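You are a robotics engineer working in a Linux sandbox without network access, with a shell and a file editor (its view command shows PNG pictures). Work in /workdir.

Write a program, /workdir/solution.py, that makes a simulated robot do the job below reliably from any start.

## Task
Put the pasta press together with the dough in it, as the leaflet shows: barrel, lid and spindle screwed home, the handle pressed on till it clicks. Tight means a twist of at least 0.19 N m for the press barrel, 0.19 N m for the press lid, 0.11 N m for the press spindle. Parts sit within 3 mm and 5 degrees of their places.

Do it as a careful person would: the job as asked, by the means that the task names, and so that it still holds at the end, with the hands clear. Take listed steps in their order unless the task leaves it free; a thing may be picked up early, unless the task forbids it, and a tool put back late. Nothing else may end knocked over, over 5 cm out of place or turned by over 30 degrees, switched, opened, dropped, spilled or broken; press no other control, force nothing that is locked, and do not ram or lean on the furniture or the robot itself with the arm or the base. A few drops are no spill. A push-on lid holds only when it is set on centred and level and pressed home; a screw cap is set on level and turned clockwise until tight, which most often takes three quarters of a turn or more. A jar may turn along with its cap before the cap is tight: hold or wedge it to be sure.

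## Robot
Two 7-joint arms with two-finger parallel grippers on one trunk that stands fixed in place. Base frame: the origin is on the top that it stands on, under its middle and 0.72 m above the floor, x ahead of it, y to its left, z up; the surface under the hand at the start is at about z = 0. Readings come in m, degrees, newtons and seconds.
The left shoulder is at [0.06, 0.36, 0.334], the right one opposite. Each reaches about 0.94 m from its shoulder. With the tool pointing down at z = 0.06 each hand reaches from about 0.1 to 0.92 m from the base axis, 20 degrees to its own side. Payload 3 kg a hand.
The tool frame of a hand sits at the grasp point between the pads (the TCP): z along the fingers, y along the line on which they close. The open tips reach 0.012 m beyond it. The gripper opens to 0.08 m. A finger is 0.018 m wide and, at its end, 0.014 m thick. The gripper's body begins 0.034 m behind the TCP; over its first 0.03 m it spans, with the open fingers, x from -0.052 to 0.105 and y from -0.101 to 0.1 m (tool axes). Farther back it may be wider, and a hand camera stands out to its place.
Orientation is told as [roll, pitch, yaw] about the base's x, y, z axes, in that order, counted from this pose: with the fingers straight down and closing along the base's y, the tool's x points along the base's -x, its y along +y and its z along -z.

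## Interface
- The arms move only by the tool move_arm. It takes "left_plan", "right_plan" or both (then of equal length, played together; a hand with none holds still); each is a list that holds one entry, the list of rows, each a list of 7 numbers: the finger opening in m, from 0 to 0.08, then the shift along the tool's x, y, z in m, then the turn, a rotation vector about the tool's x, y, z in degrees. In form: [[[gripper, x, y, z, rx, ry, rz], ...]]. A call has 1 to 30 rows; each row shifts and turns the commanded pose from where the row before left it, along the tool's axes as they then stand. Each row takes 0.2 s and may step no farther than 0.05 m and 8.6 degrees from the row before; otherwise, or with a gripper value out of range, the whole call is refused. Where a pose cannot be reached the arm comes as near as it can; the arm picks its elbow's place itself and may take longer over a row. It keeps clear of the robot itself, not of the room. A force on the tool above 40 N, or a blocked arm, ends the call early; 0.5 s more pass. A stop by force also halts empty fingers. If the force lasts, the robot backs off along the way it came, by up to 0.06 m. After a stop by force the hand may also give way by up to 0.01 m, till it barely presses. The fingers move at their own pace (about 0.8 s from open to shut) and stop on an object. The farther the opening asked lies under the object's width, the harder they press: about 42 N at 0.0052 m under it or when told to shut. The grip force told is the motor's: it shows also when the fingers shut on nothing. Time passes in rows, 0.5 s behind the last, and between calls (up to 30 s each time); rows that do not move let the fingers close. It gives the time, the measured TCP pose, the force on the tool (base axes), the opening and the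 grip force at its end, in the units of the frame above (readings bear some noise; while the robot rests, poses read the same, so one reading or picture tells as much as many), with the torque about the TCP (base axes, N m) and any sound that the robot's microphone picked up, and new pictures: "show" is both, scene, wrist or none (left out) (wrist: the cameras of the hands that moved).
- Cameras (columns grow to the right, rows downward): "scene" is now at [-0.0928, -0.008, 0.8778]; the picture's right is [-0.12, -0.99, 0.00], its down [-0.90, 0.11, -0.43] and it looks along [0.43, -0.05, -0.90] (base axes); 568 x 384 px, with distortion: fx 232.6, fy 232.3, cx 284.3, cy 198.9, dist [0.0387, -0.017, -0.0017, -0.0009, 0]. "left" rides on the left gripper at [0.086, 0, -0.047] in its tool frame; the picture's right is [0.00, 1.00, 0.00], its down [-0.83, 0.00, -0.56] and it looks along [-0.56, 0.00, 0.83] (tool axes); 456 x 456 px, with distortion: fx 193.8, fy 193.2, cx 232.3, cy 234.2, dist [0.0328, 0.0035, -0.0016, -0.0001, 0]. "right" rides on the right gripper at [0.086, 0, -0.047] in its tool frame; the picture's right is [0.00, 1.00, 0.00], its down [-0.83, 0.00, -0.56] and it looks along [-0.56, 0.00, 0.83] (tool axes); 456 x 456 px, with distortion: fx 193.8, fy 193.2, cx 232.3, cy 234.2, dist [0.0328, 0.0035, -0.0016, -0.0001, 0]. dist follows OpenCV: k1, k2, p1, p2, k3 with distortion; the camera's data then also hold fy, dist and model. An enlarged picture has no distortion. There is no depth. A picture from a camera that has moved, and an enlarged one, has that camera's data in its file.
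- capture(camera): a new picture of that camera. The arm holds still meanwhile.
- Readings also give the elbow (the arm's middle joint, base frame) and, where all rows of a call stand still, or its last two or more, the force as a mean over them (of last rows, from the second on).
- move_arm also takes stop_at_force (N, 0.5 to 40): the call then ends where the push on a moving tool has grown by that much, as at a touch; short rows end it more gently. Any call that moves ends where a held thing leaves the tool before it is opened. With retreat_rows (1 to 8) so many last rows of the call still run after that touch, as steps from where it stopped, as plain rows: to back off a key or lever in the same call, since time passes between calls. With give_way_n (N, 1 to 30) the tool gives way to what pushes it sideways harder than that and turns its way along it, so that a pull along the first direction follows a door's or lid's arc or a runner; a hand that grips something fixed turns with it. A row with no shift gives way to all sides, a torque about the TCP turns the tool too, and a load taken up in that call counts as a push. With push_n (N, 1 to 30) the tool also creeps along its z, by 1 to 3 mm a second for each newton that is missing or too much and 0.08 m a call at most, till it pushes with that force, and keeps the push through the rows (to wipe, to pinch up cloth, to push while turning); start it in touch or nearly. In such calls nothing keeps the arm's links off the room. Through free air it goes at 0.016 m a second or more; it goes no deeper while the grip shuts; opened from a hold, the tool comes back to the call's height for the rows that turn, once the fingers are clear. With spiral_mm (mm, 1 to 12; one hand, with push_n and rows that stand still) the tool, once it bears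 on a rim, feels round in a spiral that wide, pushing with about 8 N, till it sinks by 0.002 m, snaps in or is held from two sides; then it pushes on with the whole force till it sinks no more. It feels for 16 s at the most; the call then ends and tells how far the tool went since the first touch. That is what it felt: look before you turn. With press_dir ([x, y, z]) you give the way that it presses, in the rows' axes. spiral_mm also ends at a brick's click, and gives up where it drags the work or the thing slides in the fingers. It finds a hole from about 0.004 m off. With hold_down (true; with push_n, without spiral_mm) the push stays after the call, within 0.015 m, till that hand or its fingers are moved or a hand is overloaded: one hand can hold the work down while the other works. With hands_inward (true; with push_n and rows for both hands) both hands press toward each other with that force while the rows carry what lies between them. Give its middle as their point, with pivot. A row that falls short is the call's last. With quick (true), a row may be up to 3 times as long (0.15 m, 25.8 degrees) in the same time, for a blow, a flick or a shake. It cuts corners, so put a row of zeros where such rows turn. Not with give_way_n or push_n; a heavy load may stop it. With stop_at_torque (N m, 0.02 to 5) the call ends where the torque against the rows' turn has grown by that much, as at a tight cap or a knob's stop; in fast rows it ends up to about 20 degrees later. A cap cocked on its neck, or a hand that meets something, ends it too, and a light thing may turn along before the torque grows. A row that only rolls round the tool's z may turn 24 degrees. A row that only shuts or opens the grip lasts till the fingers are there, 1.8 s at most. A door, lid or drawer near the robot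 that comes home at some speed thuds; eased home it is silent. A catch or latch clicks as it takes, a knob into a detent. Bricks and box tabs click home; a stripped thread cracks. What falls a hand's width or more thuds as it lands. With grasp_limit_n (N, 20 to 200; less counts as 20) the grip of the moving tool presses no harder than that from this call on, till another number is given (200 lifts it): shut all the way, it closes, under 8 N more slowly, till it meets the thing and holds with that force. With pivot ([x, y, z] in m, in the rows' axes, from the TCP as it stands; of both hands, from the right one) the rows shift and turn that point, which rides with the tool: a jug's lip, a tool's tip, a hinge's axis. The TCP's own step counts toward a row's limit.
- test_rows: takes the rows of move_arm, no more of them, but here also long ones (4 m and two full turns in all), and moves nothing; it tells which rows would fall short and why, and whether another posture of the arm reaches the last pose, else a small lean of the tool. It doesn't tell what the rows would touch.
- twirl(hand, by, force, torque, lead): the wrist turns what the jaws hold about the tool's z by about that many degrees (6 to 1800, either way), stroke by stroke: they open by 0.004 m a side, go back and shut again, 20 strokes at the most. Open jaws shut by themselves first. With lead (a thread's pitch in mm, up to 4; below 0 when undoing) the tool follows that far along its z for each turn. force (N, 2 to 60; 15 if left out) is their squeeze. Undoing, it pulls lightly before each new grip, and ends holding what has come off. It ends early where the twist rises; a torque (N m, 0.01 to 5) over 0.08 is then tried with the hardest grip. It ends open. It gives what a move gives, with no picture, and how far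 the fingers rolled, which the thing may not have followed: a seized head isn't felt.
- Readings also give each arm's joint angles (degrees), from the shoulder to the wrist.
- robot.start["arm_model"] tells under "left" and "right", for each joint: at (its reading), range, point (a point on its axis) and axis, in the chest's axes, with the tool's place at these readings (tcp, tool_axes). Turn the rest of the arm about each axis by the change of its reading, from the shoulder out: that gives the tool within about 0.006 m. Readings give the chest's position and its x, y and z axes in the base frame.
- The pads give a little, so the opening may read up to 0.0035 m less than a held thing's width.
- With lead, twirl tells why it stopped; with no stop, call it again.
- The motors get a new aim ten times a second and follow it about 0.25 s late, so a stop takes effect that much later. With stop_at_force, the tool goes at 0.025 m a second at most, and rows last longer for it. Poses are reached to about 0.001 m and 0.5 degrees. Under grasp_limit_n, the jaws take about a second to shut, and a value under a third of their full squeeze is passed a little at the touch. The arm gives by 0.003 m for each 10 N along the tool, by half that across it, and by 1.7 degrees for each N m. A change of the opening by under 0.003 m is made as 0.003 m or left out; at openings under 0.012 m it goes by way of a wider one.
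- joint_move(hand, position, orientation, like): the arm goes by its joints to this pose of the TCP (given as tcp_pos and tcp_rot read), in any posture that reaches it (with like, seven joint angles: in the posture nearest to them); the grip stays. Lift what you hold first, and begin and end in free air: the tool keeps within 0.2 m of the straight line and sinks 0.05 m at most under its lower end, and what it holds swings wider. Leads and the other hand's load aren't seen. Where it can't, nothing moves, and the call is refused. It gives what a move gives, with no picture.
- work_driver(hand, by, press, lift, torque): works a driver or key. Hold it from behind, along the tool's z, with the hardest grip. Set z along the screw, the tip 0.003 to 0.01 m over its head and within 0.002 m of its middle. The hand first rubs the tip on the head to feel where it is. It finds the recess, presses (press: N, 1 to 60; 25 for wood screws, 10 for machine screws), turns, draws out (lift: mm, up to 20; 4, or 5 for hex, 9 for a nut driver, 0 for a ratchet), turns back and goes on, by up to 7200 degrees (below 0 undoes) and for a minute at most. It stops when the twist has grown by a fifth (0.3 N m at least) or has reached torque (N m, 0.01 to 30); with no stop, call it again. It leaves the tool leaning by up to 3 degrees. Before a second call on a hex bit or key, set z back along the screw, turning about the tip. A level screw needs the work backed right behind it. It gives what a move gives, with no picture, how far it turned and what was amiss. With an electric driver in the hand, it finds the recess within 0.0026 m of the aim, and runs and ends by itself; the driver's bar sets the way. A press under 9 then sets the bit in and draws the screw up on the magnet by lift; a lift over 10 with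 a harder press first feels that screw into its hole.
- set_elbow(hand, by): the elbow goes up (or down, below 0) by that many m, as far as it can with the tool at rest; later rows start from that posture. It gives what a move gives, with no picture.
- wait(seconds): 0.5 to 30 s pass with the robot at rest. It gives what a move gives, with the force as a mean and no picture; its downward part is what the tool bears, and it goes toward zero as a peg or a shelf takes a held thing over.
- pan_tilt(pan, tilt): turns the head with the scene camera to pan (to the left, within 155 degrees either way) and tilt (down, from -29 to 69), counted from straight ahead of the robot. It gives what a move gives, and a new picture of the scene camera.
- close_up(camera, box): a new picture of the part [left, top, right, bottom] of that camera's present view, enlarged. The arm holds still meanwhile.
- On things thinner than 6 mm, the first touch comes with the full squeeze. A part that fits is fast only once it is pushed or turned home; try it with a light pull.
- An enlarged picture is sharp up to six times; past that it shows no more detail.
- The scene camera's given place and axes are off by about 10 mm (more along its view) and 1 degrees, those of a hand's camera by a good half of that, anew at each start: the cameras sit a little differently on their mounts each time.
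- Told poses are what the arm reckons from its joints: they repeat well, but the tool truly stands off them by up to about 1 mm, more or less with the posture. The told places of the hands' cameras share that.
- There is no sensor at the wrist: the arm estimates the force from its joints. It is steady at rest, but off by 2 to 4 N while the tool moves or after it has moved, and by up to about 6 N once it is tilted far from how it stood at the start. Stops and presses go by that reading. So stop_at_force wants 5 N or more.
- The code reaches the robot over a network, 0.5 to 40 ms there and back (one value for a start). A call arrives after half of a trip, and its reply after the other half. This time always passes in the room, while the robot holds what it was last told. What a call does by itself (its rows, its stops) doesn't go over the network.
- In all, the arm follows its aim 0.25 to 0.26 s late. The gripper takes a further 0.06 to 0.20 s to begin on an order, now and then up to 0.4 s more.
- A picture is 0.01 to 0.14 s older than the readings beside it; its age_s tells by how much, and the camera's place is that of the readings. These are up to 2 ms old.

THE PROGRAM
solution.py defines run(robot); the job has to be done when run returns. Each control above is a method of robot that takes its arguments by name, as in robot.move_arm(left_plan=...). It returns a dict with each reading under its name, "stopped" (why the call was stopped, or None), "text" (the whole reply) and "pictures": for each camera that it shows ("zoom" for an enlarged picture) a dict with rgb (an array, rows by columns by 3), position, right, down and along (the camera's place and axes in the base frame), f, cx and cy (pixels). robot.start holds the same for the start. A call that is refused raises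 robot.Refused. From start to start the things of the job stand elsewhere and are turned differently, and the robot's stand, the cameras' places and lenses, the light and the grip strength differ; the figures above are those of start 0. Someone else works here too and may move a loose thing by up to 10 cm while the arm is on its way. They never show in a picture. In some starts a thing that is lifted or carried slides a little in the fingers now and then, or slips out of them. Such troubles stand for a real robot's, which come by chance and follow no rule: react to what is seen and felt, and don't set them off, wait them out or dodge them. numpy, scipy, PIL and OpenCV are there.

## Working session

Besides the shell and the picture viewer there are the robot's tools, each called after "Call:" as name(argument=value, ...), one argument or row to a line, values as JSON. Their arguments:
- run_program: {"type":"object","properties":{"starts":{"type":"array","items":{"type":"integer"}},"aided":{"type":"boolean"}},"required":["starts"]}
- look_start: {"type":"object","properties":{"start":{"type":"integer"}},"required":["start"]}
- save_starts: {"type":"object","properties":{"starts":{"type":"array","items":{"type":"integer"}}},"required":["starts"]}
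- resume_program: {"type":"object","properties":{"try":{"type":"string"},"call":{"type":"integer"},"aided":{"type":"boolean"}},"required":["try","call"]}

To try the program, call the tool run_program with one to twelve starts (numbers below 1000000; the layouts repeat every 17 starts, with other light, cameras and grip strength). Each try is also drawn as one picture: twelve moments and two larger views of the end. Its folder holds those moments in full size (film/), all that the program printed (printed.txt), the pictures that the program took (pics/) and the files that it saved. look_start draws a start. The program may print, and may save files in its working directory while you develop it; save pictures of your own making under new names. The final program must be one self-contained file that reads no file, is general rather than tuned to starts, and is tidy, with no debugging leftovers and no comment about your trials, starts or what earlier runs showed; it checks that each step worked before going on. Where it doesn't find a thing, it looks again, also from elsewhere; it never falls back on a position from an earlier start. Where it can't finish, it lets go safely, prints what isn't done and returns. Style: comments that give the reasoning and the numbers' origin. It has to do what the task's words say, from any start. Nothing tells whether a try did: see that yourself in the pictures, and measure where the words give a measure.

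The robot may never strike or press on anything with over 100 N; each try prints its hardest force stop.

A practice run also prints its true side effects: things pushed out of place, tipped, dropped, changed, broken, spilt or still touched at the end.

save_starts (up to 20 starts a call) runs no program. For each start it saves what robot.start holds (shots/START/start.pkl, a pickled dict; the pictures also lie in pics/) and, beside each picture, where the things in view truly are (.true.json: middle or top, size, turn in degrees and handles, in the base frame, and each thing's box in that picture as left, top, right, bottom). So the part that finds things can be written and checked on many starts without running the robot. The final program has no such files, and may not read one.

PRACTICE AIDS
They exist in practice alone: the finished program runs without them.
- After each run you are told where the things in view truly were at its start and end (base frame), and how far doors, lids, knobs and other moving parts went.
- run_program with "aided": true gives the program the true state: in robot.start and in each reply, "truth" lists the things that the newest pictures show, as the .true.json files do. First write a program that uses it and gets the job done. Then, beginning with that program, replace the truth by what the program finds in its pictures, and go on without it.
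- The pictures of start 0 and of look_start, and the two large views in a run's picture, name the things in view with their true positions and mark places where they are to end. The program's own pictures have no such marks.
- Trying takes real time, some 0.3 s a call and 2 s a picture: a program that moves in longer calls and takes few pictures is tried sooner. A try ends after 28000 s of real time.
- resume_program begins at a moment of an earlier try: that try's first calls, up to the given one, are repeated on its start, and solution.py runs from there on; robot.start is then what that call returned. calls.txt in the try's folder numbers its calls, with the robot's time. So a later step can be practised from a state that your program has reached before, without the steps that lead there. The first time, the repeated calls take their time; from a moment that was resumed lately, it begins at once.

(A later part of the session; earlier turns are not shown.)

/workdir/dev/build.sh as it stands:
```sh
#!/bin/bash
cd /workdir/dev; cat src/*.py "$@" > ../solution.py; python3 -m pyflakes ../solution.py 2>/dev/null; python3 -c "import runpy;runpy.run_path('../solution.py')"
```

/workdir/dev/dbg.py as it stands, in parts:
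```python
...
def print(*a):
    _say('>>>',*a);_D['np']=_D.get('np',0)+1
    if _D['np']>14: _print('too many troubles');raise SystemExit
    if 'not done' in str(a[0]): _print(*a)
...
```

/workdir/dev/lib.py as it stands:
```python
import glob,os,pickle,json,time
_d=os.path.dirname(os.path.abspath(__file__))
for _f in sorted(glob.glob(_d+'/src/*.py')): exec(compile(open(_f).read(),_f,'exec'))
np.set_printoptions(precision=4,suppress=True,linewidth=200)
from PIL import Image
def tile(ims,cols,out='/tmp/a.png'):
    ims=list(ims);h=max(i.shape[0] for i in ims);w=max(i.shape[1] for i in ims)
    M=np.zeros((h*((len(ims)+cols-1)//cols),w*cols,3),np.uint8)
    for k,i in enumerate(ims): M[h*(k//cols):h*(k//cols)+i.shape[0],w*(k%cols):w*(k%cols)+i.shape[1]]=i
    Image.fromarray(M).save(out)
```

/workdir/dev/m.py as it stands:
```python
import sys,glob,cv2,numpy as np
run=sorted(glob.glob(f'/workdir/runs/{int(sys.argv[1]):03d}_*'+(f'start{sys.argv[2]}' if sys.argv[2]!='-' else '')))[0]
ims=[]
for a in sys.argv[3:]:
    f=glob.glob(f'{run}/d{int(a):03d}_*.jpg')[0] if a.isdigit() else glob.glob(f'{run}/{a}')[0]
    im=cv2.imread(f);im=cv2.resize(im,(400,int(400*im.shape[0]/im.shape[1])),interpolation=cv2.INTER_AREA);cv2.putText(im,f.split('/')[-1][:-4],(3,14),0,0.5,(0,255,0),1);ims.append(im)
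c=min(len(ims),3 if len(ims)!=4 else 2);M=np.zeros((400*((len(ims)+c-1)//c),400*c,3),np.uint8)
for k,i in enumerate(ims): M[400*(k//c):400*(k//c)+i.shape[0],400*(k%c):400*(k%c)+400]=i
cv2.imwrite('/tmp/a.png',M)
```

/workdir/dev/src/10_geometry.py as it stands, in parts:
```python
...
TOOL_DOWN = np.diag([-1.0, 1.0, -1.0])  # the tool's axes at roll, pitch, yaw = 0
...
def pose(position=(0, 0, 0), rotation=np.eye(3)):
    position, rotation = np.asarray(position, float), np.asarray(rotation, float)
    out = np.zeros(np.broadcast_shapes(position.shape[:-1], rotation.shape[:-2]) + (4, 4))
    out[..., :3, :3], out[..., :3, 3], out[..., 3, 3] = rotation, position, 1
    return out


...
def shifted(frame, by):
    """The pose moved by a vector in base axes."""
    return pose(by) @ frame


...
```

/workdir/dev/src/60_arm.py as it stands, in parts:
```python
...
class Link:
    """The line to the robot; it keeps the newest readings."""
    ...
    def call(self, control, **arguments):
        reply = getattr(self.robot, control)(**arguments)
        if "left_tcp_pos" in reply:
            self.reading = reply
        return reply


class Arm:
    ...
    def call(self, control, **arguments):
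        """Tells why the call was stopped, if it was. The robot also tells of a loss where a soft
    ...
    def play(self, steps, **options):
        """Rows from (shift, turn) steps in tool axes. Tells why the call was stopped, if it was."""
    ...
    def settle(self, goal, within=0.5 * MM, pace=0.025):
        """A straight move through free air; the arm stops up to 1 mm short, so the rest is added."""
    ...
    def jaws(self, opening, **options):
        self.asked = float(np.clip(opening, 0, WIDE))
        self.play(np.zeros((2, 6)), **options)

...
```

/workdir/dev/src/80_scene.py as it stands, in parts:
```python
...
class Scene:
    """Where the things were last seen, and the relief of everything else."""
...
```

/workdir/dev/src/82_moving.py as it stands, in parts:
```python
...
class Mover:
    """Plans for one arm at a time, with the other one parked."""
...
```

Call:
run_program(
  starts=[0,1,2,4],
  aided=true,
)

```text
start 0: the program ran to its end; ended at 915 s after 572 calls; force stops 0; side effects: pp dough broken; picture: runs/029_start0/film.png
truly, at the start (base frame, m): pasta press stand middle [0.389, -0.037, 0.055], turned -11.0 degrees; bronze pasta die middle [0.307, 0.162, 0.008], turned 10.0 degrees; pasta dough middle [0.444, 0.216, 0.025], turned -94.0 degrees; press piston middle [0.247, 0.04, 0.013], turned 76.0 degrees; press barrel middle [0.184, 0.125, 0.026], turned 20.0 degrees; press lid middle [0.218, -0.228, 0.017], turned 100.0 degrees; press spindle middle [0.505, -0.192, 0.011], turned 117.0 degrees; press handle middle [0.179, -0.098, 0.01], turned 156.0 degrees; pasta press leaflet middle [0.643, 0.084, 0.118], turned -92.0 degrees; dough board middle [0.42, 0.16, 0.005], turned -86.0 degrees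; drying rod middle [0.345, 0.269, 0.017], turned -90.0 degrees; drying rod middle [0.35, 0.309, 0.017], turned -90.0 degrees; spindle holder middle [0.36, -0.18, 0.018], turned -90.0 degrees; drying rod middle [0.348, 0.349, 0.017], turned -90.0 degrees; drying rod middle [0.355, 0.389, 0.017], turned -90.0 degrees; rod rest middle [0.35, 0.388, 0.01], turned -90.0 degrees
truly, at the end (base frame, m): pasta press stand middle [0.389, -0.037, 0.055], turned -13.0 degrees; bronze pasta die middle [0.389, -0.038, 0.11], turned 27.0 degrees; pasta dough middle [0.388, -0.035, 0.143], turned -57.0 degrees; press barrel middle [0.389, -0.037, 0.148], turned 56.0 degrees; press lid middle [0.389, -0.037, 0.201], turned 152.0 degrees; press spindle middle [0.389, -0.037, 0.241], turned 19.0 degrees; press handle middle [0.389, -0.037, 0.286], turned -71.0 degrees

start 1: the program ran to its end; ended at 682 s after 516 calls; force stops 0; side effects: pp dough broken; picture: runs/029_start1/film.png
truly, at the start (base frame, m): pasta press stand middle [0.413, 0.015, 0.055], turned -175.0 degrees; bronze pasta die middle [0.127, 0.097, 0.008], turned 121.0 degrees; pasta dough middle [0.456, -0.104, 0.025], turned 119.0 degrees; press piston middle [0.102, -0.008, 0.013], turned 5.0 degrees; press barrel middle [0.267, 0.146, 0.026], turned 98.0 degrees; press lid middle [0.233, -0.218, 0.017], turned -118.0 degrees; press spindle middle [0.183, -0.174, 0.011], turned -83.0 degrees; press handle middle [0.132, -0.095, 0.01], turned -169.0 degrees; pasta press leaflet middle [0.654, 0.042, 0.118], turned -90.0 degrees; drip pan middle [0.428, -0.39, 0.013], turned -90.0 degrees; spindle holder middle [0.36, -0.18, 0.018], turned -90.0 degrees; notched rail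 middle [0.322, -0.39, 0.036], turned -90.0 degrees; dough board middle [0.42, 0.16, 0.005], turned -86.0 degrees; notched rail middle [0.267, -0.39, 0.036], turned -90.0 degrees
truly, at the end (base frame, m): pasta press stand middle [0.413, 0.014, 0.055], turned -176.0 degrees; pasta dough middle [0.477, -0.148, 0.025], turned -25.0 degrees; press piston middle [0.102, -0.008, 0.013], turned 5.0 degrees; press barrel middle [0.413, 0.014, 0.148], turned -70.0 degrees; press lid middle [0.233, -0.218, 0.017], turned -118.0 degrees; press spindle middle [0.183, -0.174, 0.011], turned -83.0 degrees; press handle middle [0.132, -0.095, 0.01], turned -169.0 degrees
not done: dough

start 2: the program ran to its end; ended at 2734 s after 2136 calls; force stops 0; side effects: pp dough broken; picture: runs/029_start2/film.png
truly, at the start (base frame, m): pasta press stand middle [0.385, -0.088, 0.055], turned -3.0 degrees; bronze pasta die middle [0.247, -0.211, 0.008], turned 175.0 degrees; pasta dough middle [0.272, 0.025, 0.025], turned 173.0 degrees; press piston middle [0.161, -0.266, 0.013], turned -140.0 degrees; press barrel middle [0.182, -0.027, 0.026], turned 180.0 degrees; press lid middle [0.258, -0.29, 0.017], turned -119.0 degrees; press spindle middle [0.425, -0.228, 0.01], turned 174.0 degrees; press handle middle [0.1, -0.173, 0.01], turned 18.0 degrees; pasta press leaflet middle [0.635, -0.105, 0.118], turned -87.0 degrees; dough board middle [0.42, 0.06, 0.005], turned -86.0 degrees; spindle holder middle [0.36, -0.28, 0.018], turned -90.0 degrees; drying rod middle [0.345, 0.169, 0.017], turned -90.0 degrees; drying rod middle [0.35, 0.209, 0.017], turned -90.0 degrees; drying rod middle [0.348, 0.249, 0.017], turned -90.0 degrees; notched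 rail middle [0.322, -0.49, 0.036], turned -90.0 degrees; drip pan middle [0.428, -0.49, 0.013], turned -90.0 degrees
truly, at the end (base frame, m): pasta press stand middle [0.385, -0.088, 0.055], turned -6.0 degrees; press barrel middle [0.385, -0.088, 0.148], turned 69.0 degrees; press lid middle [0.385, -0.088, 0.201], turned -53.0 degrees; press spindle middle [0.385, -0.088, 0.241], turned 65.0 degrees; press handle middle [0.1, -0.173, 0.01], turned 18.0 degrees; rack handle middle [0.209, -0.55, 0.045], turned 0.0 degrees; skewer rack base middle [0.34, -0.78, 0.011], turned -90.0 degrees; notched rail middle [0.267, -0.49, 0.036], turned -90.0 degrees; notched rail middle [0.322, -0.49, 0.036], turned -90.0 degrees
too many troubles

start 4: the program ran to its end; ended at 667 s after 361 calls; force stops 0; side effects: none; picture: runs/029_start4/film.png
truly, at the start (base frame, m): pasta press stand middle [0.315, 0.084, 0.055], turned -90.0 degrees; bronze pasta die middle [0.191, 0.17, 0.008], turned 145.0 degrees; pasta dough middle [0.473, 0.118, 0.025], turned 101.0 degrees; press piston middle [0.449, -0.029, 0.013], turned 153.0 degrees; press barrel middle [0.143, 0.071, 0.026], turned 123.0 degrees; press lid middle [0.265, 0.278, 0.017], turned -47.0 degrees; press spindle middle [0.471, -0.112, 0.011], turned 49.0 degrees; press handle middle [0.231, -0.092, 0.01], turned -61.0 degrees; dough board middle [0.42, 0.26, 0.005], turned -86.0 degrees; pasta press leaflet middle [0.657, 0.092, 0.118], turned -91.0 degrees; drying rod middle [0.345, 0.369, 0.017], turned -90.0 degrees; drip pan middle [0.428, -0.29, 0.013], turned -90.0 degrees; drying rod middle [0.35, 0.409, 0.017], turned -90.0 degrees; drying rod middle [0.348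, 0.449, 0.017], turned -90.0 degrees; notched rail middle [0.322, -0.29, 0.036], turned -90.0 degrees; drying rod middle [0.355, 0.489, 0.017], turned -90.0 degrees
truly, at the end (base frame, m): pasta press stand middle [0.315, 0.084, 0.055], turned -90.0 degrees; bronze pasta die middle [0.202, 0.167, 0.019], turned 54.0 degrees; pasta dough middle [0.473, 0.118, 0.025], turned 101.0 degrees; press piston middle [0.449, -0.029, 0.013], turned 153.0 degrees; press barrel middle [0.143, 0.071, 0.026], turned 123.0 degrees; press lid middle [0.265, 0.278, 0.017], turned -47.0 degrees; press spindle middle [0.471, -0.112, 0.011], turned 49.0 degrees; press handle middle [0.231, -0.092, 0.01], turned -61.0 degrees; dough board middle [0.42, 0.26, 0.005], turned -86.0 degrees; drying rod middle [0.345, 0.369, 0.017], turned -90.0 degrees; drying rod middle [0.35, 0.409, 0.017], turned -90.0 degrees
too many troubles
```

```bash
cd /workdir; for s in 0 1 2; do echo "== $s"; W=200 dev/lg 29 $s 'hand_dough|left the tool|>>> dough|FIRST dough' 9 | sed -E 's/at \[[^]]*\] //; s/F \[[^]]*\] //'; done; for s in 0 1 2 4; do echo == $s; dev/lg 29 $s '>>>|REFUSED' 50 | awk '{$1="";print}' | uniq -c | head -12; done;  W=260 dev/lg 29 0 'twirl|snap|click'
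```

```text
== 0
[281] FIRST dough merit -0.24 right hold p[ 0. 0. 46.] tilt 0.0 w35 q [ 54. 40. 3. 93. -3. 47. -17.] seat None 
[293] move_arm {} z 0.0461 Tz 0.12 w 0.0267 grip 3.6  the held thing left the tool
[296] move_arm {} z 0.0459 Tz 0.1 w 0.0264 grip 5.3  the held thing left the tool
[298] d027_hand_dough w 0.54 tilt 3.1 yaw 75 err [ 0.3 4.1 -2.3] true 0/-94 hold p[-3.7 -0.4 48.4] tilt 0.8 w35 open 0.0264 grip 5.1
[301] d028_hand_dough w 0.53 tilt 4.0 yaw 64 err [ 0.6 3.4 -1.6] true 1/-105 hold p[-4.4 -0.5 48.9] tilt 1.3 w35 open 0.0264 grip 5.0
[305] d030_hand_dough w 0.57 tilt 1.2 yaw 64 err [ 3.3 7.1 -4.9] true 2/-105 hold p[-6.9 -0. 50.8] tilt 2.8 w35 open 0.0264 grip 5.0
[310] d032_hand_dough w 0.58 tilt 0.7 yaw 65 err [ 3.4 7.4 -5.5] true 3/-104 hold p[-7.7 0.2 51.1] tilt 2.6 w35 open 0.0264 grip 5.2
[313] >>> dough: the dough does not go in
[316] d034_hand_dough w 0.57 tilt 0.8 yaw 79 err [ 1.7 7.3 -4.6] true 6/-90 hold p[-6.2 0.2 50. ] tilt 2.0 w35 open 0.0264 grip 5.2
== 1
[287] FIRST dough merit -0.57 right hold p[ 0. 0. 46.] tilt 0.0 w35 q [ 39. 10. -5. 143. 3. 27. -44.] seat None 
[299] move_arm {} z 0.0463 Tz -0.07 w 0.027 grip 3.8  the held thing left the tool
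[308] d025_hand_dough w 0.58 tilt 0.7 yaw 74 err [ 2.4 8.9 -4.3] true 0/113 hold p[-9.2 0.2 50.8] tilt -0.3 w35 open 0.0267 grip 4.7
[313] d026_hand_dough w 0.59 tilt 0.3 yaw 65 err [ 4.2 8.3 -4.9] true 0/104 hold p[-9.1 0.3 50.8] tilt -0.2 w35 open 0.0267 grip 4.4
[316] d028_hand_dough w 0.59 tilt 0.9 yaw 65 err [ 4.2 7.7 -4.8] true 0/104 hold p[-8.6 0.3 50.8] tilt 0.6 w35 open 0.0267 grip 5.1
[320] d030_hand_dough w 0.60 tilt 0.2 yaw 65 err [ 3.7 7.8 -4.6] true 1/104 hold p[-8.6 0.3 50.9] tilt 0.9 w35 open 0.0267 grip 5.0
[323] >>> dough: the dough does not go in
[326] d032_hand_dough w 0.60 tilt 0.8 yaw 50 err [ 5.2 6.4 -4.8] true 5/89 hold p[-7.2 0.2 50.1] tilt -0.5 w35 open 0.0267 grip 5.0
[330] d034_hand_dough w 0.61 tilt 1.6 yaw 50 err [ 5.7 6.6 -5. ] true 4/89 hold p[-8.5 0.3 49.9] tilt -2.0 w35 open 0.0267 grip 5.2
== 2
[309] FIRST dough merit -0.41 left hold p[ 0. 0. 46.] tilt 0.0 w35 q [ 35. 1. 22. 157. -1. 22. -32.] seat None 
[319] move_arm {} z 0.0462 Tz 0.0 w 0.0294 grip 0.1  the held thing left the tool
[323] move_arm {} z 0.0463 Tz 0.02 w 0.0287 grip 1.9  the held thing left the tool
[331] >>> dough: the fingers missed the dough
[331] FIRST dough merit -0.41 left hold p[ 0. 0. 46.] tilt 0.0 w35 q [ 44. 1. 13. 157. -1. 22. -32.] seat None 
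[334] FIRST dough merit -0.42 left hold p[ 0. 0. 46.] tilt 0.0 w35 q [ 61. 5. -2. 154. -2. 23. -29.] seat None 
[346] >>> dough: the fingers missed the dough
[346] FIRST dough merit -0.49 left hold p[ 0. 0. 46.] tilt 0.0 w35 q [ 61. 5. -2. 154. -3. 23. -29.] seat None 
[357] >>> dough: the fingers missed the dough
== 0
      3  >>> dough: the dough does not go in
      2  >>> dough: the fingers missed the dough
      1  >>> spindle: cannot make out the spindle in the hand
      1  >>> spindle: the holder is not where it was
== 1
      3  >>> dough: the dough does not go in
      2  >>> dough: the fingers missed the dough
      3  >>> dough: the dough does not go in
      2  >>> dough: the fingers missed the dough
      1  >>> not done: dough
== 2
      1  REFUSED joint_move it found no way there; nothing moved
      4  >>> dough: the fingers missed the dough
      1  >>> spindle: the spindle has slid in the fingers
      1  >>> spindle: it does not sit in its place
      1  >>> spindle: no hand can take it
      3  >>> spindle: nowhere to be seen: spindle
      4  >>> spindle: no hand can take it
      1  >>> spindle: nowhere to be seen: spindle
== 4
      1  >>> die: the die has slipped out of the fingers
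     14  >>> die: no hand can take it
[265] twirl {hand: right, by: 1800, force: 25, lead: 2, torque: 0.41} z 0.1837 F [-0.1, -0.8, 3.0] Tz 0.0 w 0.0705 grip 0.1 fingers rolled: 1093.0 | strokes: 8 | stopped: the twist at the wrist rose to the torque asked for
[278] twirl {hand: right, by: 60, force: 25, lead: 2, torque: 0.41} z 0.1838 F [0.8, -0.3, 2.9] Tz 0.1 w 0.0699 grip 0.1 fingers rolled: 2.0 | strokes: 2 | stopped: the twist at the wrist rose to the torque asked for
[605] twirl {hand: left, by: 1800, force: 25, lead: 2, torque: 0.41} z 0.1977 F [-0.6, 2.9, 0.1] Tz 0.0 w 0.0699 grip 0.0 fingers rolled: 1052.0 | strokes: 8 | stopped: the twist at the wrist rose to the torque asked for
[617] twirl {hand: left, by: 60, force: 25, lead: 2, torque: 0.41} z 0.1974 F [0.8, 2.3, 2.5] Tz -0.03 w 0.069 grip 0.1 fingers rolled: 1.0 | strokes: 2 | stopped: the twist at the wrist rose to the torque asked for
[801] twirl {hand: left, by: 1800, force: 25, lead: 4, torque: 0.33} z 0.2775 F [-1.5, 2.2, -0.9] Tz -0.01 w 0.0394 grip 0.1 fingers rolled: 990.0 | strokes: 7
[850] twirl {hand: left, by: 1800, force: 25, lead: 4, torque: 0.33} z 0.2722 F [0.9, 1.3, 0.6] Tz -0.13 w 0.0394 grip 0.0 fingers rolled: 506.0 | strokes: 5 | stopped: the twist at the wrist rose to the torque asked for
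[864] twirl {hand: left, by: 60, force: 25, lead: 4, torque: 0.33} z 0.2721 F [-0.5, 3.1, 1.1] Tz 0.01 w 0.0394 grip 0.2 fingers rolled: 16.0 | strokes: 2 | stopped: the twist at the wrist rose to the torque asked for
[909] move_arm {stop_at_force: 22} z 0.2903 F [-0.8, 3.9, 2.9] Tz 0.1 w 0.022 grip 42.1 heard: snap |  touch
```

```bash
cd /workdir/dev; cat > x1.py <<'E'


def run(robot):
    link=Link(robot);sc=Scene();m=Mover(link,sc);m.floor=0
    T={t['name']:t for t in robot.start['truth']};c=np.array(T['pasta dough']['centre'])
    k=int(abs(robot.start['left_tcp_pos'][0]*1e4+robot.start['right_tcp_pos'][1]*1e4))
    arm=m.arms[int(c[1]<0)]
    tool=pose(c*[1,1,0]+[0,0,.046],TOOL_DOWN)
    arm.jaws(.051);arm.settle(shifted(tool,.1*Z));arm.settle(tool)
    PLAN={0.444:(.0312,60),0.456:(.0312,None),0.272:(.0302,60),0.473:(.032,None)}
    key=min(PLAN,key=lambda x:abs(x-c[0]));w,lim=PLAN[key];out=[]
    def note(tag):
        r=link.reading;out.append(f"{tag} {arm.opening*1000:.1f}/{arm.squeeze:.1f}{'!' if r['stopped'] else ''}")
    for rep in range(5):
        arm.asked=w;t=link.reading['t'];arm.play(np.zeros((1,6)),**({'grasp_limit_n':lim} if lim else {}));note(f"| {link.reading['t']-t:.1f}s")
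        link.call('wait',seconds=1);note('w')
        arm.play(np.zeros((2,6)));note('z')
        arm.play([[0,0,-.002,0,0,0],[0,0,.002,0,0,0]]);note('m')
        arm.jaws([.04,.051,.036,.045,.051][rep])
    print(w,lim,*out)
E
./build.sh x1.py
```

```text
(no output)
```

Call:
run_program(
  starts=[0,1,2,4],
  aided=true,
)

```text
start 0: the program ran to its end; ended at 34 s after 31 calls; force stops 0; side effects: none; picture: runs/030_start0/film.png
truly, at the start (base frame, m): pasta press stand middle [0.389, -0.037, 0.055], turned -11.0 degrees; bronze pasta die middle [0.307, 0.162, 0.008], turned 10.0 degrees; pasta dough middle [0.444, 0.216, 0.025], turned -94.0 degrees; press piston middle [0.247, 0.04, 0.013], turned 76.0 degrees; press barrel middle [0.184, 0.125, 0.026], turned 20.0 degrees; press lid middle [0.218, -0.228, 0.017], turned 100.0 degrees; press spindle middle [0.505, -0.192, 0.011], turned 117.0 degrees; press handle middle [0.179, -0.098, 0.01], turned 156.0 degrees; pasta press leaflet middle [0.643, 0.084, 0.118], turned -92.0 degrees; dough board middle [0.42, 0.16, 0.005], turned -86.0 degrees; drying rod middle [0.345, 0.269, 0.017], turned -90.0 degrees; drying rod middle [0.35, 0.309, 0.017], turned -90.0 degrees; spindle holder middle [0.36, -0.18, 0.018], turned -90.0 degrees; drying rod middle [0.348, 0.349, 0.017], turned -90.0 degrees; drying rod middle [0.355, 0.389, 0.017], turned -90.0 degrees; rod rest middle [0.35, 0.388, 0.01], turned -90.0 degrees
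truly, at the end (base frame, m): pasta press stand middle [0.389, -0.037, 0.055], turned -11.0 degrees; bronze pasta die middle [0.307, 0.162, 0.008], turned 10.0 degrees; pasta dough middle [0.443, 0.215, 0.025], turned -95.0 degrees; press piston middle [0.247, 0.04, 0.013], turned 76.0 degrees; press barrel middle [0.184, 0.125, 0.026], turned 20.0 degrees; press lid middle [0.218, -0.228, 0.017], turned 100.0 degrees; press spindle middle [0.505, -0.192, 0.011], turned 117.0 degrees; press handle middle [0.179, -0.098, 0.01], turned 156.0 degrees; dough board middle [0.42, 0.159, 0.005], turned -87.0 degrees; drying rod middle [0.345, 0.269, 0.017], turned -90.0 degrees; drying rod middle [0.35, 0.309, 0.017], turned -90.0 degrees; drying rod middle [0.348, 0.349, 0.017], turned -90.0 degrees; drying rod middle [0.355, 0.389, 0.017], turned -90.0 degrees; rod rest middle [0.35, 0.388, 0.01], turned -90.0 degrees; drying rod middle [0.351, 0.429, 0.017], turned -90.0 degrees; pasta press leaflet middle [0.643, 0.084, 0.118], turned -92.0 degrees
0.0312 60 | 0.9s 29.9/4.4! w 29.9/4.3 z 29.9/4.2 m 29.9/4.6 | 0.9s 30.2/4.1! w 30.2/4.0 z 30.2/4.1 m 30.2/4.1 | 1.0s 29.9/4.7! w 29.9/5.0 z 29.9/5.4 m 29.9/5.0 | 1.0s 31.0/2.6! w 31.0/3.5 z 31.0/3.2 m 31.0/3.0 | 1.0s 29.9/3.8! w 29.9/5.0 z 29.9/4.8 m 29.9/4.1

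start 1: the program crashed; ended at 6 s after 4 calls; force stops 1, the hardest at 152 N; side effects: pp stand is still touched; picture: runs/030_start1/film.png
truly, at the start (base frame, m): pasta press stand middle [0.413, 0.015, 0.055], turned -175.0 degrees; bronze pasta die middle [0.127, 0.097, 0.008], turned 121.0 degrees; pasta dough middle [0.456, -0.104, 0.025], turned 119.0 degrees; press piston middle [0.102, -0.008, 0.013], turned 5.0 degrees; press barrel middle [0.267, 0.146, 0.026], turned 98.0 degrees; press lid middle [0.233, -0.218, 0.017], turned -118.0 degrees; press spindle middle [0.183, -0.174, 0.011], turned -83.0 degrees; press handle middle [0.132, -0.095, 0.01], turned -169.0 degrees; pasta press leaflet middle [0.654, 0.042, 0.118], turned -90.0 degrees; drip pan middle [0.428, -0.39, 0.013], turned -90.0 degrees; spindle holder middle [0.36, -0.18, 0.018], turned -90.0 degrees; notched rail middle [0.322, -0.39, 0.036], turned -90.0 degrees; dough board middle [0.42, 0.16, 0.005], turned -86.0 degrees; notched rail middle [0.267, -0.39, 0.036], turned -90.0 degrees
truly, at the end (base frame, m): pasta press stand middle [0.413, 0.015, 0.055], turned -175.0 degrees; bronze pasta die middle [0.127, 0.097, 0.008], turned 121.0 degrees; pasta dough middle [0.456, -0.104, 0.025], turned 119.0 degrees; press piston middle [0.102, -0.008, 0.013], turned 5.0 degrees; press barrel middle [0.267, 0.146, 0.026], turned 98.0 degrees; press lid middle [0.233, -0.218, 0.017], turned -118.0 degrees; press spindle middle [0.183, -0.174, 0.011], turned -83.0 degrees; press handle middle [0.132, -0.095, 0.01], turned -169.0 degrees; spindle holder middle [0.36, -0.18, 0.018], turned -90.0 degrees; pasta press leaflet middle [0.654, 0.042, 0.118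], turned -90.0 degrees; dough board middle [0.42, 0.16, 0.005], turned -86.0 degrees; drip pan middle [0.428, -0.39, 0.013], turned -90.0 degrees; notched rail middle [0.322, -0.39, 0.036], turned -90.0 degrees; rack handle middle [0.209, -0.33, 0.045], turned 0.0 degrees; notched rail middle [0.267, -0.39, 0.036], turned -90.0 degrees; rail holder middle [0.265, -0.39, 0.01], turned -90.0 degrees
Traceback (most recent call last):
  File "solution.py", line 2044, in run
    arm.jaws(.051);arm.settle(shifted(tool,.1*Z));arm.settle(tool)
                                                  ~~~~~~~~~~^^^^^^
  File "solution.py", line 815, in settle
    raise Trouble(f"the {self.side} arm was stopped: {stopped}")
<run_path>.Trouble: the right arm was stopped: stopped in row 4 (right hand): the force on the tool passed its limit at 152 N (the readings are from after the stop); the commanded pose is now the measured one

start 2: the program ran to its end; ended at 37 s after 34 calls; force stops 0; side effects: none; picture: runs/030_start2/film.png
truly, at the start (base frame, m): pasta press stand middle [0.385, -0.088, 0.055], turned -3.0 degrees; bronze pasta die middle [0.247, -0.211, 0.008], turned 175.0 degrees; pasta dough middle [0.272, 0.025, 0.025], turned 173.0 degrees; press piston middle [0.161, -0.266, 0.013], turned -140.0 degrees; press barrel middle [0.182, -0.027, 0.026], turned 180.0 degrees; press lid middle [0.258, -0.29, 0.017], turned -119.0 degrees; press spindle middle [0.425, -0.228, 0.01], turned 174.0 degrees; press handle middle [0.1, -0.173, 0.01], turned 18.0 degrees; pasta press leaflet middle [0.635, -0.105, 0.118], turned -87.0 degrees; dough board middle [0.42, 0.06, 0.005], turned -86.0 degrees; spindle holder middle [0.36, -0.28, 0.018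], turned -90.0 degrees; drying rod middle [0.345, 0.169, 0.017], turned -90.0 degrees; drying rod middle [0.35, 0.209, 0.017], turned -90.0 degrees; drying rod middle [0.348, 0.249, 0.017], turned -90.0 degrees; notched rail middle [0.322, -0.49, 0.036], turned -90.0 degrees; drip pan middle [0.428, -0.49, 0.013], turned -90.0 degrees
truly, at the end (base frame, m): pasta press stand middle [0.385, -0.088, 0.055], turned -3.0 degrees; bronze pasta die middle [0.247, -0.211, 0.008], turned 175.0 degrees; pasta dough middle [0.271, 0.026, 0.025], turned 169.0 degrees; press piston middle [0.161, -0.266, 0.013], turned -140.0 degrees; press barrel middle [0.182, -0.027, 0.026], turned 180.0 degrees; press lid middle [0.258, -0.29, 0.017], turned -119.0 degrees; press spindle middle [0.425, -0.228, 0.01], turned 174.0 degrees; press handle middle [0.1, -0.173, 0.01], turned 18.0 degrees; dough board middle [0.42, 0.06, 0.005], turned -86.0 degrees; drying rod middle [0.345, 0.169, 0.017], turned -90.0 degrees; drying rod middle [0.35, 0.209, 0.017], turned -90.0 degrees; drying rod middle [0.348, 0.249, 0.017], turned -90.0 degrees; rod rest middle [0.35, 0.288, 0.01], turned -90.0 degrees; drying rod middle [0.355, 0.289, 0.017], turned -90.0 degrees; drying rod middle [0.351, 0.329, 0.017], turned -90.0 degrees; spindle holder middle [0.36, -0.28, 0.018], turned -90.0 degrees
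0.0302 60 | 1.1s 30.8/3.5 w 30.8/3.4 z 30.8/3.4 m 30.8/3.5 | 0.9s 30.6/3.1 w 30.6/3.6 z 30.6/3.8 m 30.5/4.0 | 1.4s 30.8/3.3! w 30.8/2.3 z 30.8/3.5 m 30.7/2.9 | 1.0s 30.5/3.3 w 30.5/3.3 z 30.5/3.4 m 30.5/3.2 | 0.9s 29.8/6.9 w 29.4/4.7 z 29.4/5.0! m 29.4/4.9

start 4: the program ran to its end; ended at 38 s after 34 calls; force stops 0; side effects: none; picture: runs/030_start4/film.png
truly, at the start (base frame, m): pasta press stand middle [0.315, 0.084, 0.055], turned -90.0 degrees; bronze pasta die middle [0.191, 0.17, 0.008], turned 145.0 degrees; pasta dough middle [0.473, 0.118, 0.025], turned 101.0 degrees; press piston middle [0.449, -0.029, 0.013], turned 153.0 degrees; press barrel middle [0.143, 0.071, 0.026], turned 123.0 degrees; press lid middle [0.265, 0.278, 0.017], turned -47.0 degrees; press spindle middle [0.471, -0.112, 0.011], turned 49.0 degrees; press handle middle [0.231, -0.092, 0.01], turned -61.0 degrees; dough board middle [0.42, 0.26, 0.005], turned -86.0 degrees; pasta press leaflet middle [0.657, 0.092, 0.118], turned -91.0 degrees; drying rod middle [0.345, 0.369, 0.017], turned -90.0 degrees; drip pan middle [0.428, -0.29, 0.013], turned -90.0 degrees; drying rod middle [0.35, 0.409, 0.017], turned -90.0 degrees; drying rod middle [0.348, 0.449, 0.017], turned -90.0 degrees; notched rail middle [0.322, -0.29, 0.036], turned -90.0 degrees; drying rod middle [0.355, 0.489, 0.017], turned -90.0 degrees
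truly, at the end (base frame, m): pasta press stand middle [0.315, 0.084, 0.055], turned -90.0 degrees; bronze pasta die middle [0.191, 0.17, 0.008], turned 145.0 degrees; pasta dough middle [0.473, 0.118, 0.025], turned 101.0 degrees; press piston middle [0.449, -0.029, 0.013], turned 153.0 degrees; press barrel middle [0.143, 0.071, 0.026], turned 123.0 degrees; press lid middle [0.265, 0.278, 0.017], turned -47.0 degrees; press spindle middle [0.471, -0.112, 0.011], turned 49.0 degrees; press handle middle [0.231, -0.092, 0.01], turned -61.0 degrees; dough board middle [0.42, 0.26, 0.005], turned -86.0 degrees; pasta press leaflet middle [0.657, 0.092, 0.118], turned -91.0 degrees; spindle holder middle [0.36, -0.08, 0.018], turned -90.0 degrees; drying rod middle [0.345, 0.369, 0.017], turned -90.0 degrees; drying rod middle [0.35, 0.409, 0.017], turned -90.0 degrees; drying rod middle [0.348, 0.449, 0.017], turned -90.0 degrees; drying rod middle [0.355, 0.489, 0.017], turned -90.0 degrees; rod rest middle [0.35, 0.488, 0.01], turned -90.0 degrees
0.032 None | 0.9s 32.6/3.1 w 32.6/2.9 z 32.6/2.6 m 32.6/3.1 | 0.9s 32.6/3.4 w 32.6/3.6 z 32.6/3.7 m 32.6/4.0 | 1.1s 32.6/3.2 w 32.6/3.5 z 32.6/3.3 m 32.6/3.9 | 1.2s 32.3/3.5 w 32.3/3.2 z 32.3/3.3 m 32.3/2.9 | 0.9s 31.6/3.4 w 31.6/3.5 z 31.6/3.8 m 31.6/4.5
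```

```bash
cd /workdir; W=200 dev/lg 29 0 'spindle|holder' 400 | grep -v vantage | sed -E 's/F \[[^]]*\] //; s/ open.*//' | awk 'NR>2' | head -22; echo;  W=200 dev/lg 29 2 'spindle|holder|twirl' 400 | grep -v vantage | sed -E 's/F \[[^]]*\] //; s/ open.*//' | awk 'NR>6' | head -32; cd dev; timeout 200 ./py pl.py 29:4:scene_fail:die; grep -h vantage ../runs/029_start2/log.txt | cut -d' ' -f1-5 | tail -12 | tr '\n' ' '; ls -l --time-style=full-iso ../runs/029_start*/log.txt
```

```text
[621] FIRST spindle merit -3.22 right hold p[ 3.9 0. 76.3] tilt 78.0 w26 q [ 18. 11. 1. 152. 12. 12. -38.] seat None 
[632] d091_locate_spindle w 0.33 at [ 0.5372 -0.1597 0.0051] tilt 83.9 yaw -134 err [-0.4 -0.7 -1. ] true 84/117
[633] d092_locate_spindle w 0.33 at [ 0.5386 -0.1592 0.0052] tilt 84.0 yaw -135 err [ 0.6 0.1 -0.9] true 84/117
[642] d093_hand_spindle w 0.17 at [ 0.5392 -0.1586 0.0438] tilt 84.4 yaw 44 err [ 1.2 0.8 -1.6] true 84/114 hold p[ 4.4 -0.2 76.1] tilt 78.2 w26
[642] >>> spindle: cannot make out the spindle in the hand
[644] NEXT spindle merit -2.62 right hold p[ 4.4 -0.2 76.1] tilt 78.2 w26 q [ 6. 30. -1. 121. 36. 102. 16.] seat 0.036 [ 0.3622 -0.1807] 
[650] d094_hand_spindle w 0.32 at [ 0.3943 -0.1979 0.0664] tilt 1.9 yaw -30 err [-1.2 0.7 -0.9] true 2/-13 hold p[ 5. -0.1 77.7] tilt 80.0 w26
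[650] d095_aim_holder w 0.12 at [ 0.359 -0.18 -0.0001] tilt 0.2 yaw 0 err [-1. 0. -0.1] true 0/-90
[650] >>> spindle: the holder is not where it was
[659] holder [ 0.3577 -0.1809 0.0176] tilt 0 err [-2.3 -0.9 -0.4] true 0/-90
[659] NEXT spindle merit -2.82 right hold p[ 5. -0.1 77.7] tilt 80.0 w26 q [ 6. 31. -1. 121. 36. 103. 16.] seat 0.036 [ 0.3577 -0.1809] 
[684] d096_hand_spindle w 0.36 at [ 0.3887 -0.1982 0.0669] tilt 0.5 yaw -30 err [-0.7 -0.2 -0.5] true 1/-14 hold p[ 4.7 -0.2 77.2] tilt 80.7 w26
[684] d097_aim_holder w 0.59 at [ 0.3592 -0.18 -0.0003] tilt 0.1 yaw 0 err [-0.8 -0. -0.3] true 0/-90
[689] d098_hand_spindle w 0.36 at [ 0.3577 -0.179 0.06 ] tilt 0.9 yaw -30 err [-0.7 0.5 -1.3] true 1/-14 hold p[ 5. -0.1 77.7] tilt 80.1 w26
[689] d099_aim_holder w 0.75 at [ 0.3595 -0.1801 0.0019] tilt 0.1 yaw 0 err [-0.5 -0.1 1.9] true 0/-90
[693] d100_hand_spindle w 0.37 at [ 0.3599 -0.1799 0.0425] tilt 0.3 yaw -30 err [-0.3 0.1 -0.8] true 0/-14 hold p[ 5. -0.1 77.7] tilt 80.1 w26
[700] FIRST spindle merit -0.43 left hold p[ 0. 0. 78.] tilt 0.0 w26 q [ 61. 25. 0. 112. -0. 43. -164.] seat None 
[713] d101_locate_spindle w 0.41 at [ 0.3598 -0.1813 0.0039] tilt 1.1 yaw -30 err [-0.8 0.6 -1.4] true 0/-14
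[714] d102_locate_spindle w 0.38 at [ 0.3607 -0.1813 0.0053] tilt 0.9 yaw -30 err [-0.2 0.4 -0.1] true 0/-14
[724] d103_hand_spindle w 0.42 at [ 0.3601 -0.1816 0.0811] tilt 1.4 yaw 135 err [ 0.1 -0.5 -0.2] true 0/-14 hold p[-0.3 0. 77.9] tilt -0.7 w26
[724] NEXT spindle merit -0.19 left hold p[-0.3 0. 77.9] tilt -0.7 w26 q [ 59. -6. -8. 122. -0. 64. -95.] seat 0.217 [ 0.3888 -0.0374] 
[727] d104_hand_spindle w 0.46 at [ 0.3888 -0.0363 0.2766] tilt 0.9 yaw -146 err [ 0.3 0.2 -0.7] true 1/66 hold p[-0.5 0.1 78. ] tilt -1.0 w26

[680] twirl {hand: left, by: 60, force: 25, lead: 2, torque: 0.41} z 0.198 Tz -0.07 w 0.0698 grip 0.0 fingers rolled: 1.0 | strokes: 2 | stopped: the twist at the wrist rose to the t
[683] FIRST spindle merit -4.30 right hold p[-3.5 0. 78.3] tilt -52.0 w26 q [-24. 14. 24. 147. 40. 39. 34.] seat None 
[695] d079_locate_spindle w 0.47 at [ 0.4072 -0.1859 -0.0005] tilt 83.6 yaw -69 err [-0.6 -0.9 -5.3] true 84/174
[696] d080_locate_spindle w 0.51 at [ 0.4087 -0.1845 0.0051] tilt 84.0 yaw -69 err [ 0.4 0.2 -0. ] true 84/174
[704] d081_hand_spindle w 0.66 at [ 0.4103 -0.1846 0.0453] tilt 84.3 yaw -69 err [ 1.3 -0.2 -1.1] true 84/173 hold p[-3.6 0.1 77.7] tilt -52.4 w26
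[704] NEXT spindle merit -2.75 right hold p[-3.6 0.1 77.7] tilt -52.4 w26 q [ 9. 14. -0. 130. 8. 88. -176.] seat 0.036 [ 0.3593 -0.281 ] 
[714] d082_hand_spindle w 0.47 at [ 0.3865 -0.2815 0.0803] tilt 0.5 yaw 180 err [-0.4 0. 0.9] true 1/11 hold p[-4.1 0. 79. ] tilt -52.4 w26
[714] d083_aim_holder w 0.77 at [ 0.3611 -0.2801 -0.0002] tilt 0.3 yaw 0 err [ 1.1 -0.2 -0.2] true 0/-90
[718] d084_hand_spindle w 0.46 at [ 0.3608 -0.2796 0.0608] tilt 0.5 yaw 180 err [-1.1 0. 0.4] true 1/11 hold p[-4. 0.1 79. ] tilt -52.4 w26
[718] d085_aim_holder w 0.83 at [ 0.3604 -0.2799 -0.0005] tilt 0.3 yaw -0 err [ 0.4 -0. -0.5] true 0/-90
[723] d086_hand_spindle w 0.46 at [ 0.3616 -0.2798 0.0402] tilt 0.5 yaw 180 err [-0.7 -0. 0.8] true 1/11 hold p[-4.1 -0.1 79. ] tilt -52.8 w26
[723] d087_aim_holder w 0.73 at [ 0.3605 -0.28 -0.0006] tilt 0.3 yaw -0 err [ 0.5 -0.1 -0.6] true 0/-90
[732] FIRST spindle merit -0.48 left hold p[ 0. 0. 78.] tilt 0.0 w26 q [ 66. 40. -2. 87. 2. 53. -41.] seat None 
[745] d088_locate_spindle w 0.39 at [ 0.362 -0.2798 0.004 ] tilt 1.1 yaw 180 err [ 0.2 -1.2 -1.3] true 0/12
[747] d089_locate_spindle w 0.36 at [ 0.362 -0.2801 0.0037] tilt 0.9 yaw 180 err [ 0.3 -1.5 -1.6] true 0/12
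[756] d090_hand_spindle w 0.47 at [ 0.361 -0.2787 0.0816] tilt 1.0 yaw -105 err [0.1 0.4 0.2] true 1/12 hold p[ 1.1 0.2 76.3] tilt -1.0 w26
[756] NEXT spindle merit -0.38 left hold p[ 1.1 0.2 76.3] tilt -1.0 w26 q [141. 18. -93. 115. 19. 67. -38.] seat 0.217 [ 0.3847 -0.0872] 
[761] d091_hand_spindle w 0.38 at [ 0.3855 -0.0885 0.2767] tilt 0.8 yaw -79 err [ 0.3 -0. -0.7] true 0/38 hold p[ 6.3 0. 74.5] tilt 1.0 w26
[761] >>> spindle: the spindle has slid in the fingers
[763] NEXT spindle merit -2.64 left hold p[ 6.3 0. 74.5] tilt 1.0 w26 q [ 63. 39. 3. 86. -3. 55. -23.] seat 0.036 [ 0.3593 -0.281 ] 
[768] d092_hand_spindle w 0.41 at [ 0.359 -0.2868 0.0933] tilt 1.1 yaw -90 err [-0.6 -0.6 -1.1] true 0/27 hold p[ 3.3 0.3 74.3] tilt 1.2 w26
[768] d093_aim_holder w 0.70 at [ 0.3606 -0.2791 -0.0005] tilt 0.3 yaw -0 err [-0.3 0.8 -0.5] true 0/-90
[772] d094_hand_spindle w 0.43 at [ 0.3612 -0.2812 0.0574] tilt 1.5 yaw -90 err [-0.6 -0.4 -1. ] true 1/27 hold p[ 1.7 0.3 76.3] tilt 1.0 w26
[772] d095_aim_holder w 0.71 at [ 0.3605 -0.2792 -0.0008] tilt 0.3 yaw -0 err [-0.4 0.7 -0.8] true 0/-90
[775] d096_hand_spindle w 0.41 at [ 0.3599 -0.2795 0.0394] tilt 1.5 yaw -90 err [-0.5 -0.6 -1. ] true 0/27 hold p[-0.1 -0.1 77.3] tilt -1.7 w26
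[775] d097_aim_holder w 0.71 at [ 0.3604 -0.2793 -0.0009] tilt 0.3 yaw -0 err [-0.6 0.6 -0.9] true 0/-90
[778] d098_hand_spindle w 0.43 at [ 0.3606 -0.2794 0.0393] tilt 0.2 yaw -91 err [-0.2 -0.5 -1. ] true 1/26 hold p[-0.1 -0.2 77.3] tilt -1.8 w26
[778] d099_aim_holder w 0.70 at [ 0.3609 -0.2789 -0.0012] tilt 0.3 yaw 1 err [-0.1 1. -1.2] true 0/-90
[786] FIRST spindle merit -0.46 left hold p[ 0. 0. 78.] tilt 0.0 w26 q [ 61. 39. 5. 88. -4. 53. -38.] seat None 
[788] d100_locate_spindle w 0.39 at [ 0.3612 -0.2807 0.0029] tilt 1.1 yaw -90 err [-0.5 -1.2 -2.4] true 0/27
[789] d101_locate_spindle w 0.35 at [ 0.3613 -0.2809 0.0036] tilt 1.1 yaw -90 err [-0.5 -1.3 -1.7] true 0/27
[796] d102_hand_spindle w 0.44 at [ 0.3604 -0.2798 0.0794] tilt 1.1 yaw -105 err [ 0. -0.6 -0.9] true 0/27 hold p[ 0.3 0.1 77.2] tilt -0.8 w26
29:4:scene_fail:die [0.207  0.1635 0.0189] 0.0
[-2.  0. 16.] -25 serves False | left hand -28 low 8.8 take -inf fit -inf | right hand -28 low 8.8 take -inf fit -inf
[ 2.  0. 16.] 25 serves False | left hand -54 low 8.8 take -inf fit -inf | right hand -54 low 8.8 take -inf fit -inf
[-4.  0. 15.] -45 serves False | left hand -2 low 10.5 take -inf fit -inf | right hand -7 low 10.5 take -inf fit -inf
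[ 4.  0. 15.] 45 serves False | left hand -15 low 10.5 take -inf fit -inf | right hand -21 low 10.5 take -inf fit -inf
[2520 c824] vantage (0.5, -0.4) [2532 c830] vantage (0.2, -0.75) [2549 c844] vantage (0.32, 0.6) [2576 c857] vantage (0.2, 0.75) [2600 c878] vantage (0.32, 0.2) [2630 c883] vantage (0.5, 0.4) [2647 c889] vantage (0.32, -0.2) [2667 c894] vantage (0.5, 0.0) [2682 c899] vantage (0.2, 0.0) [2700 c903] vantage (0.32, -0.6) [2717 c908] vantage (0.5, -0.4) [2731 c913] vantage (0.2, -0.75) -rw-r--r-- 1 agent agent 28659 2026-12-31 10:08:06.650877021 +0000 ../runs/029_start0/log.txt
-rw-r--r-- 1 agent agent 26404 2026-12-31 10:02:48.060867516 +0000 ../runs/029_start1/log.txt
-rw-r--r-- 1 agent agent 32756 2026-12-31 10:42:31.442160224 +0000 ../runs/029_start2/log.txt
-rw-r--r-- 1 agent agent  6485 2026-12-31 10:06:13.091869505 +0000 ../runs/029_start4/log.txt
```

```bash
cd /workdir/dev; ls ../runs/029_start2/*in_press_spindle.jpg | head -3; W=200 ./lg 29 2 'in_press_spindle' 3;  python3 m.py 29 0 91 93 95; cp /tmp/a.png /tmp/b.png; python3 m.py 29 2 79 91 $(basename $(ls ../runs/029_start2/*in_press_spindle.jpg | head -1)); python3 -c "
import cv2,numpy as np
cv2.imwrite('/tmp/a.png',np.vstack([cv2.imread('/tmp/b.png'),cv2.imread('/tmp/a.png')]))"
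```

```text
../runs/029_start2/d109_in_press_spindle.jpg
../runs/029_start2/d110_in_press_spindle.jpg
[935] d109_in_press_spindle w 0.35 at [ 0.3863 -0.0878 0.1908] tilt 1.7 yaw 176 err [-0. 0. -3.5] true 0/65
[935] d110_in_press_spindle w 0.35 at [ 0.3864 -0.0876 0.1909] tilt 1.8 yaw 176 err [ 0. 0.1 -3.5] true 0/65
```

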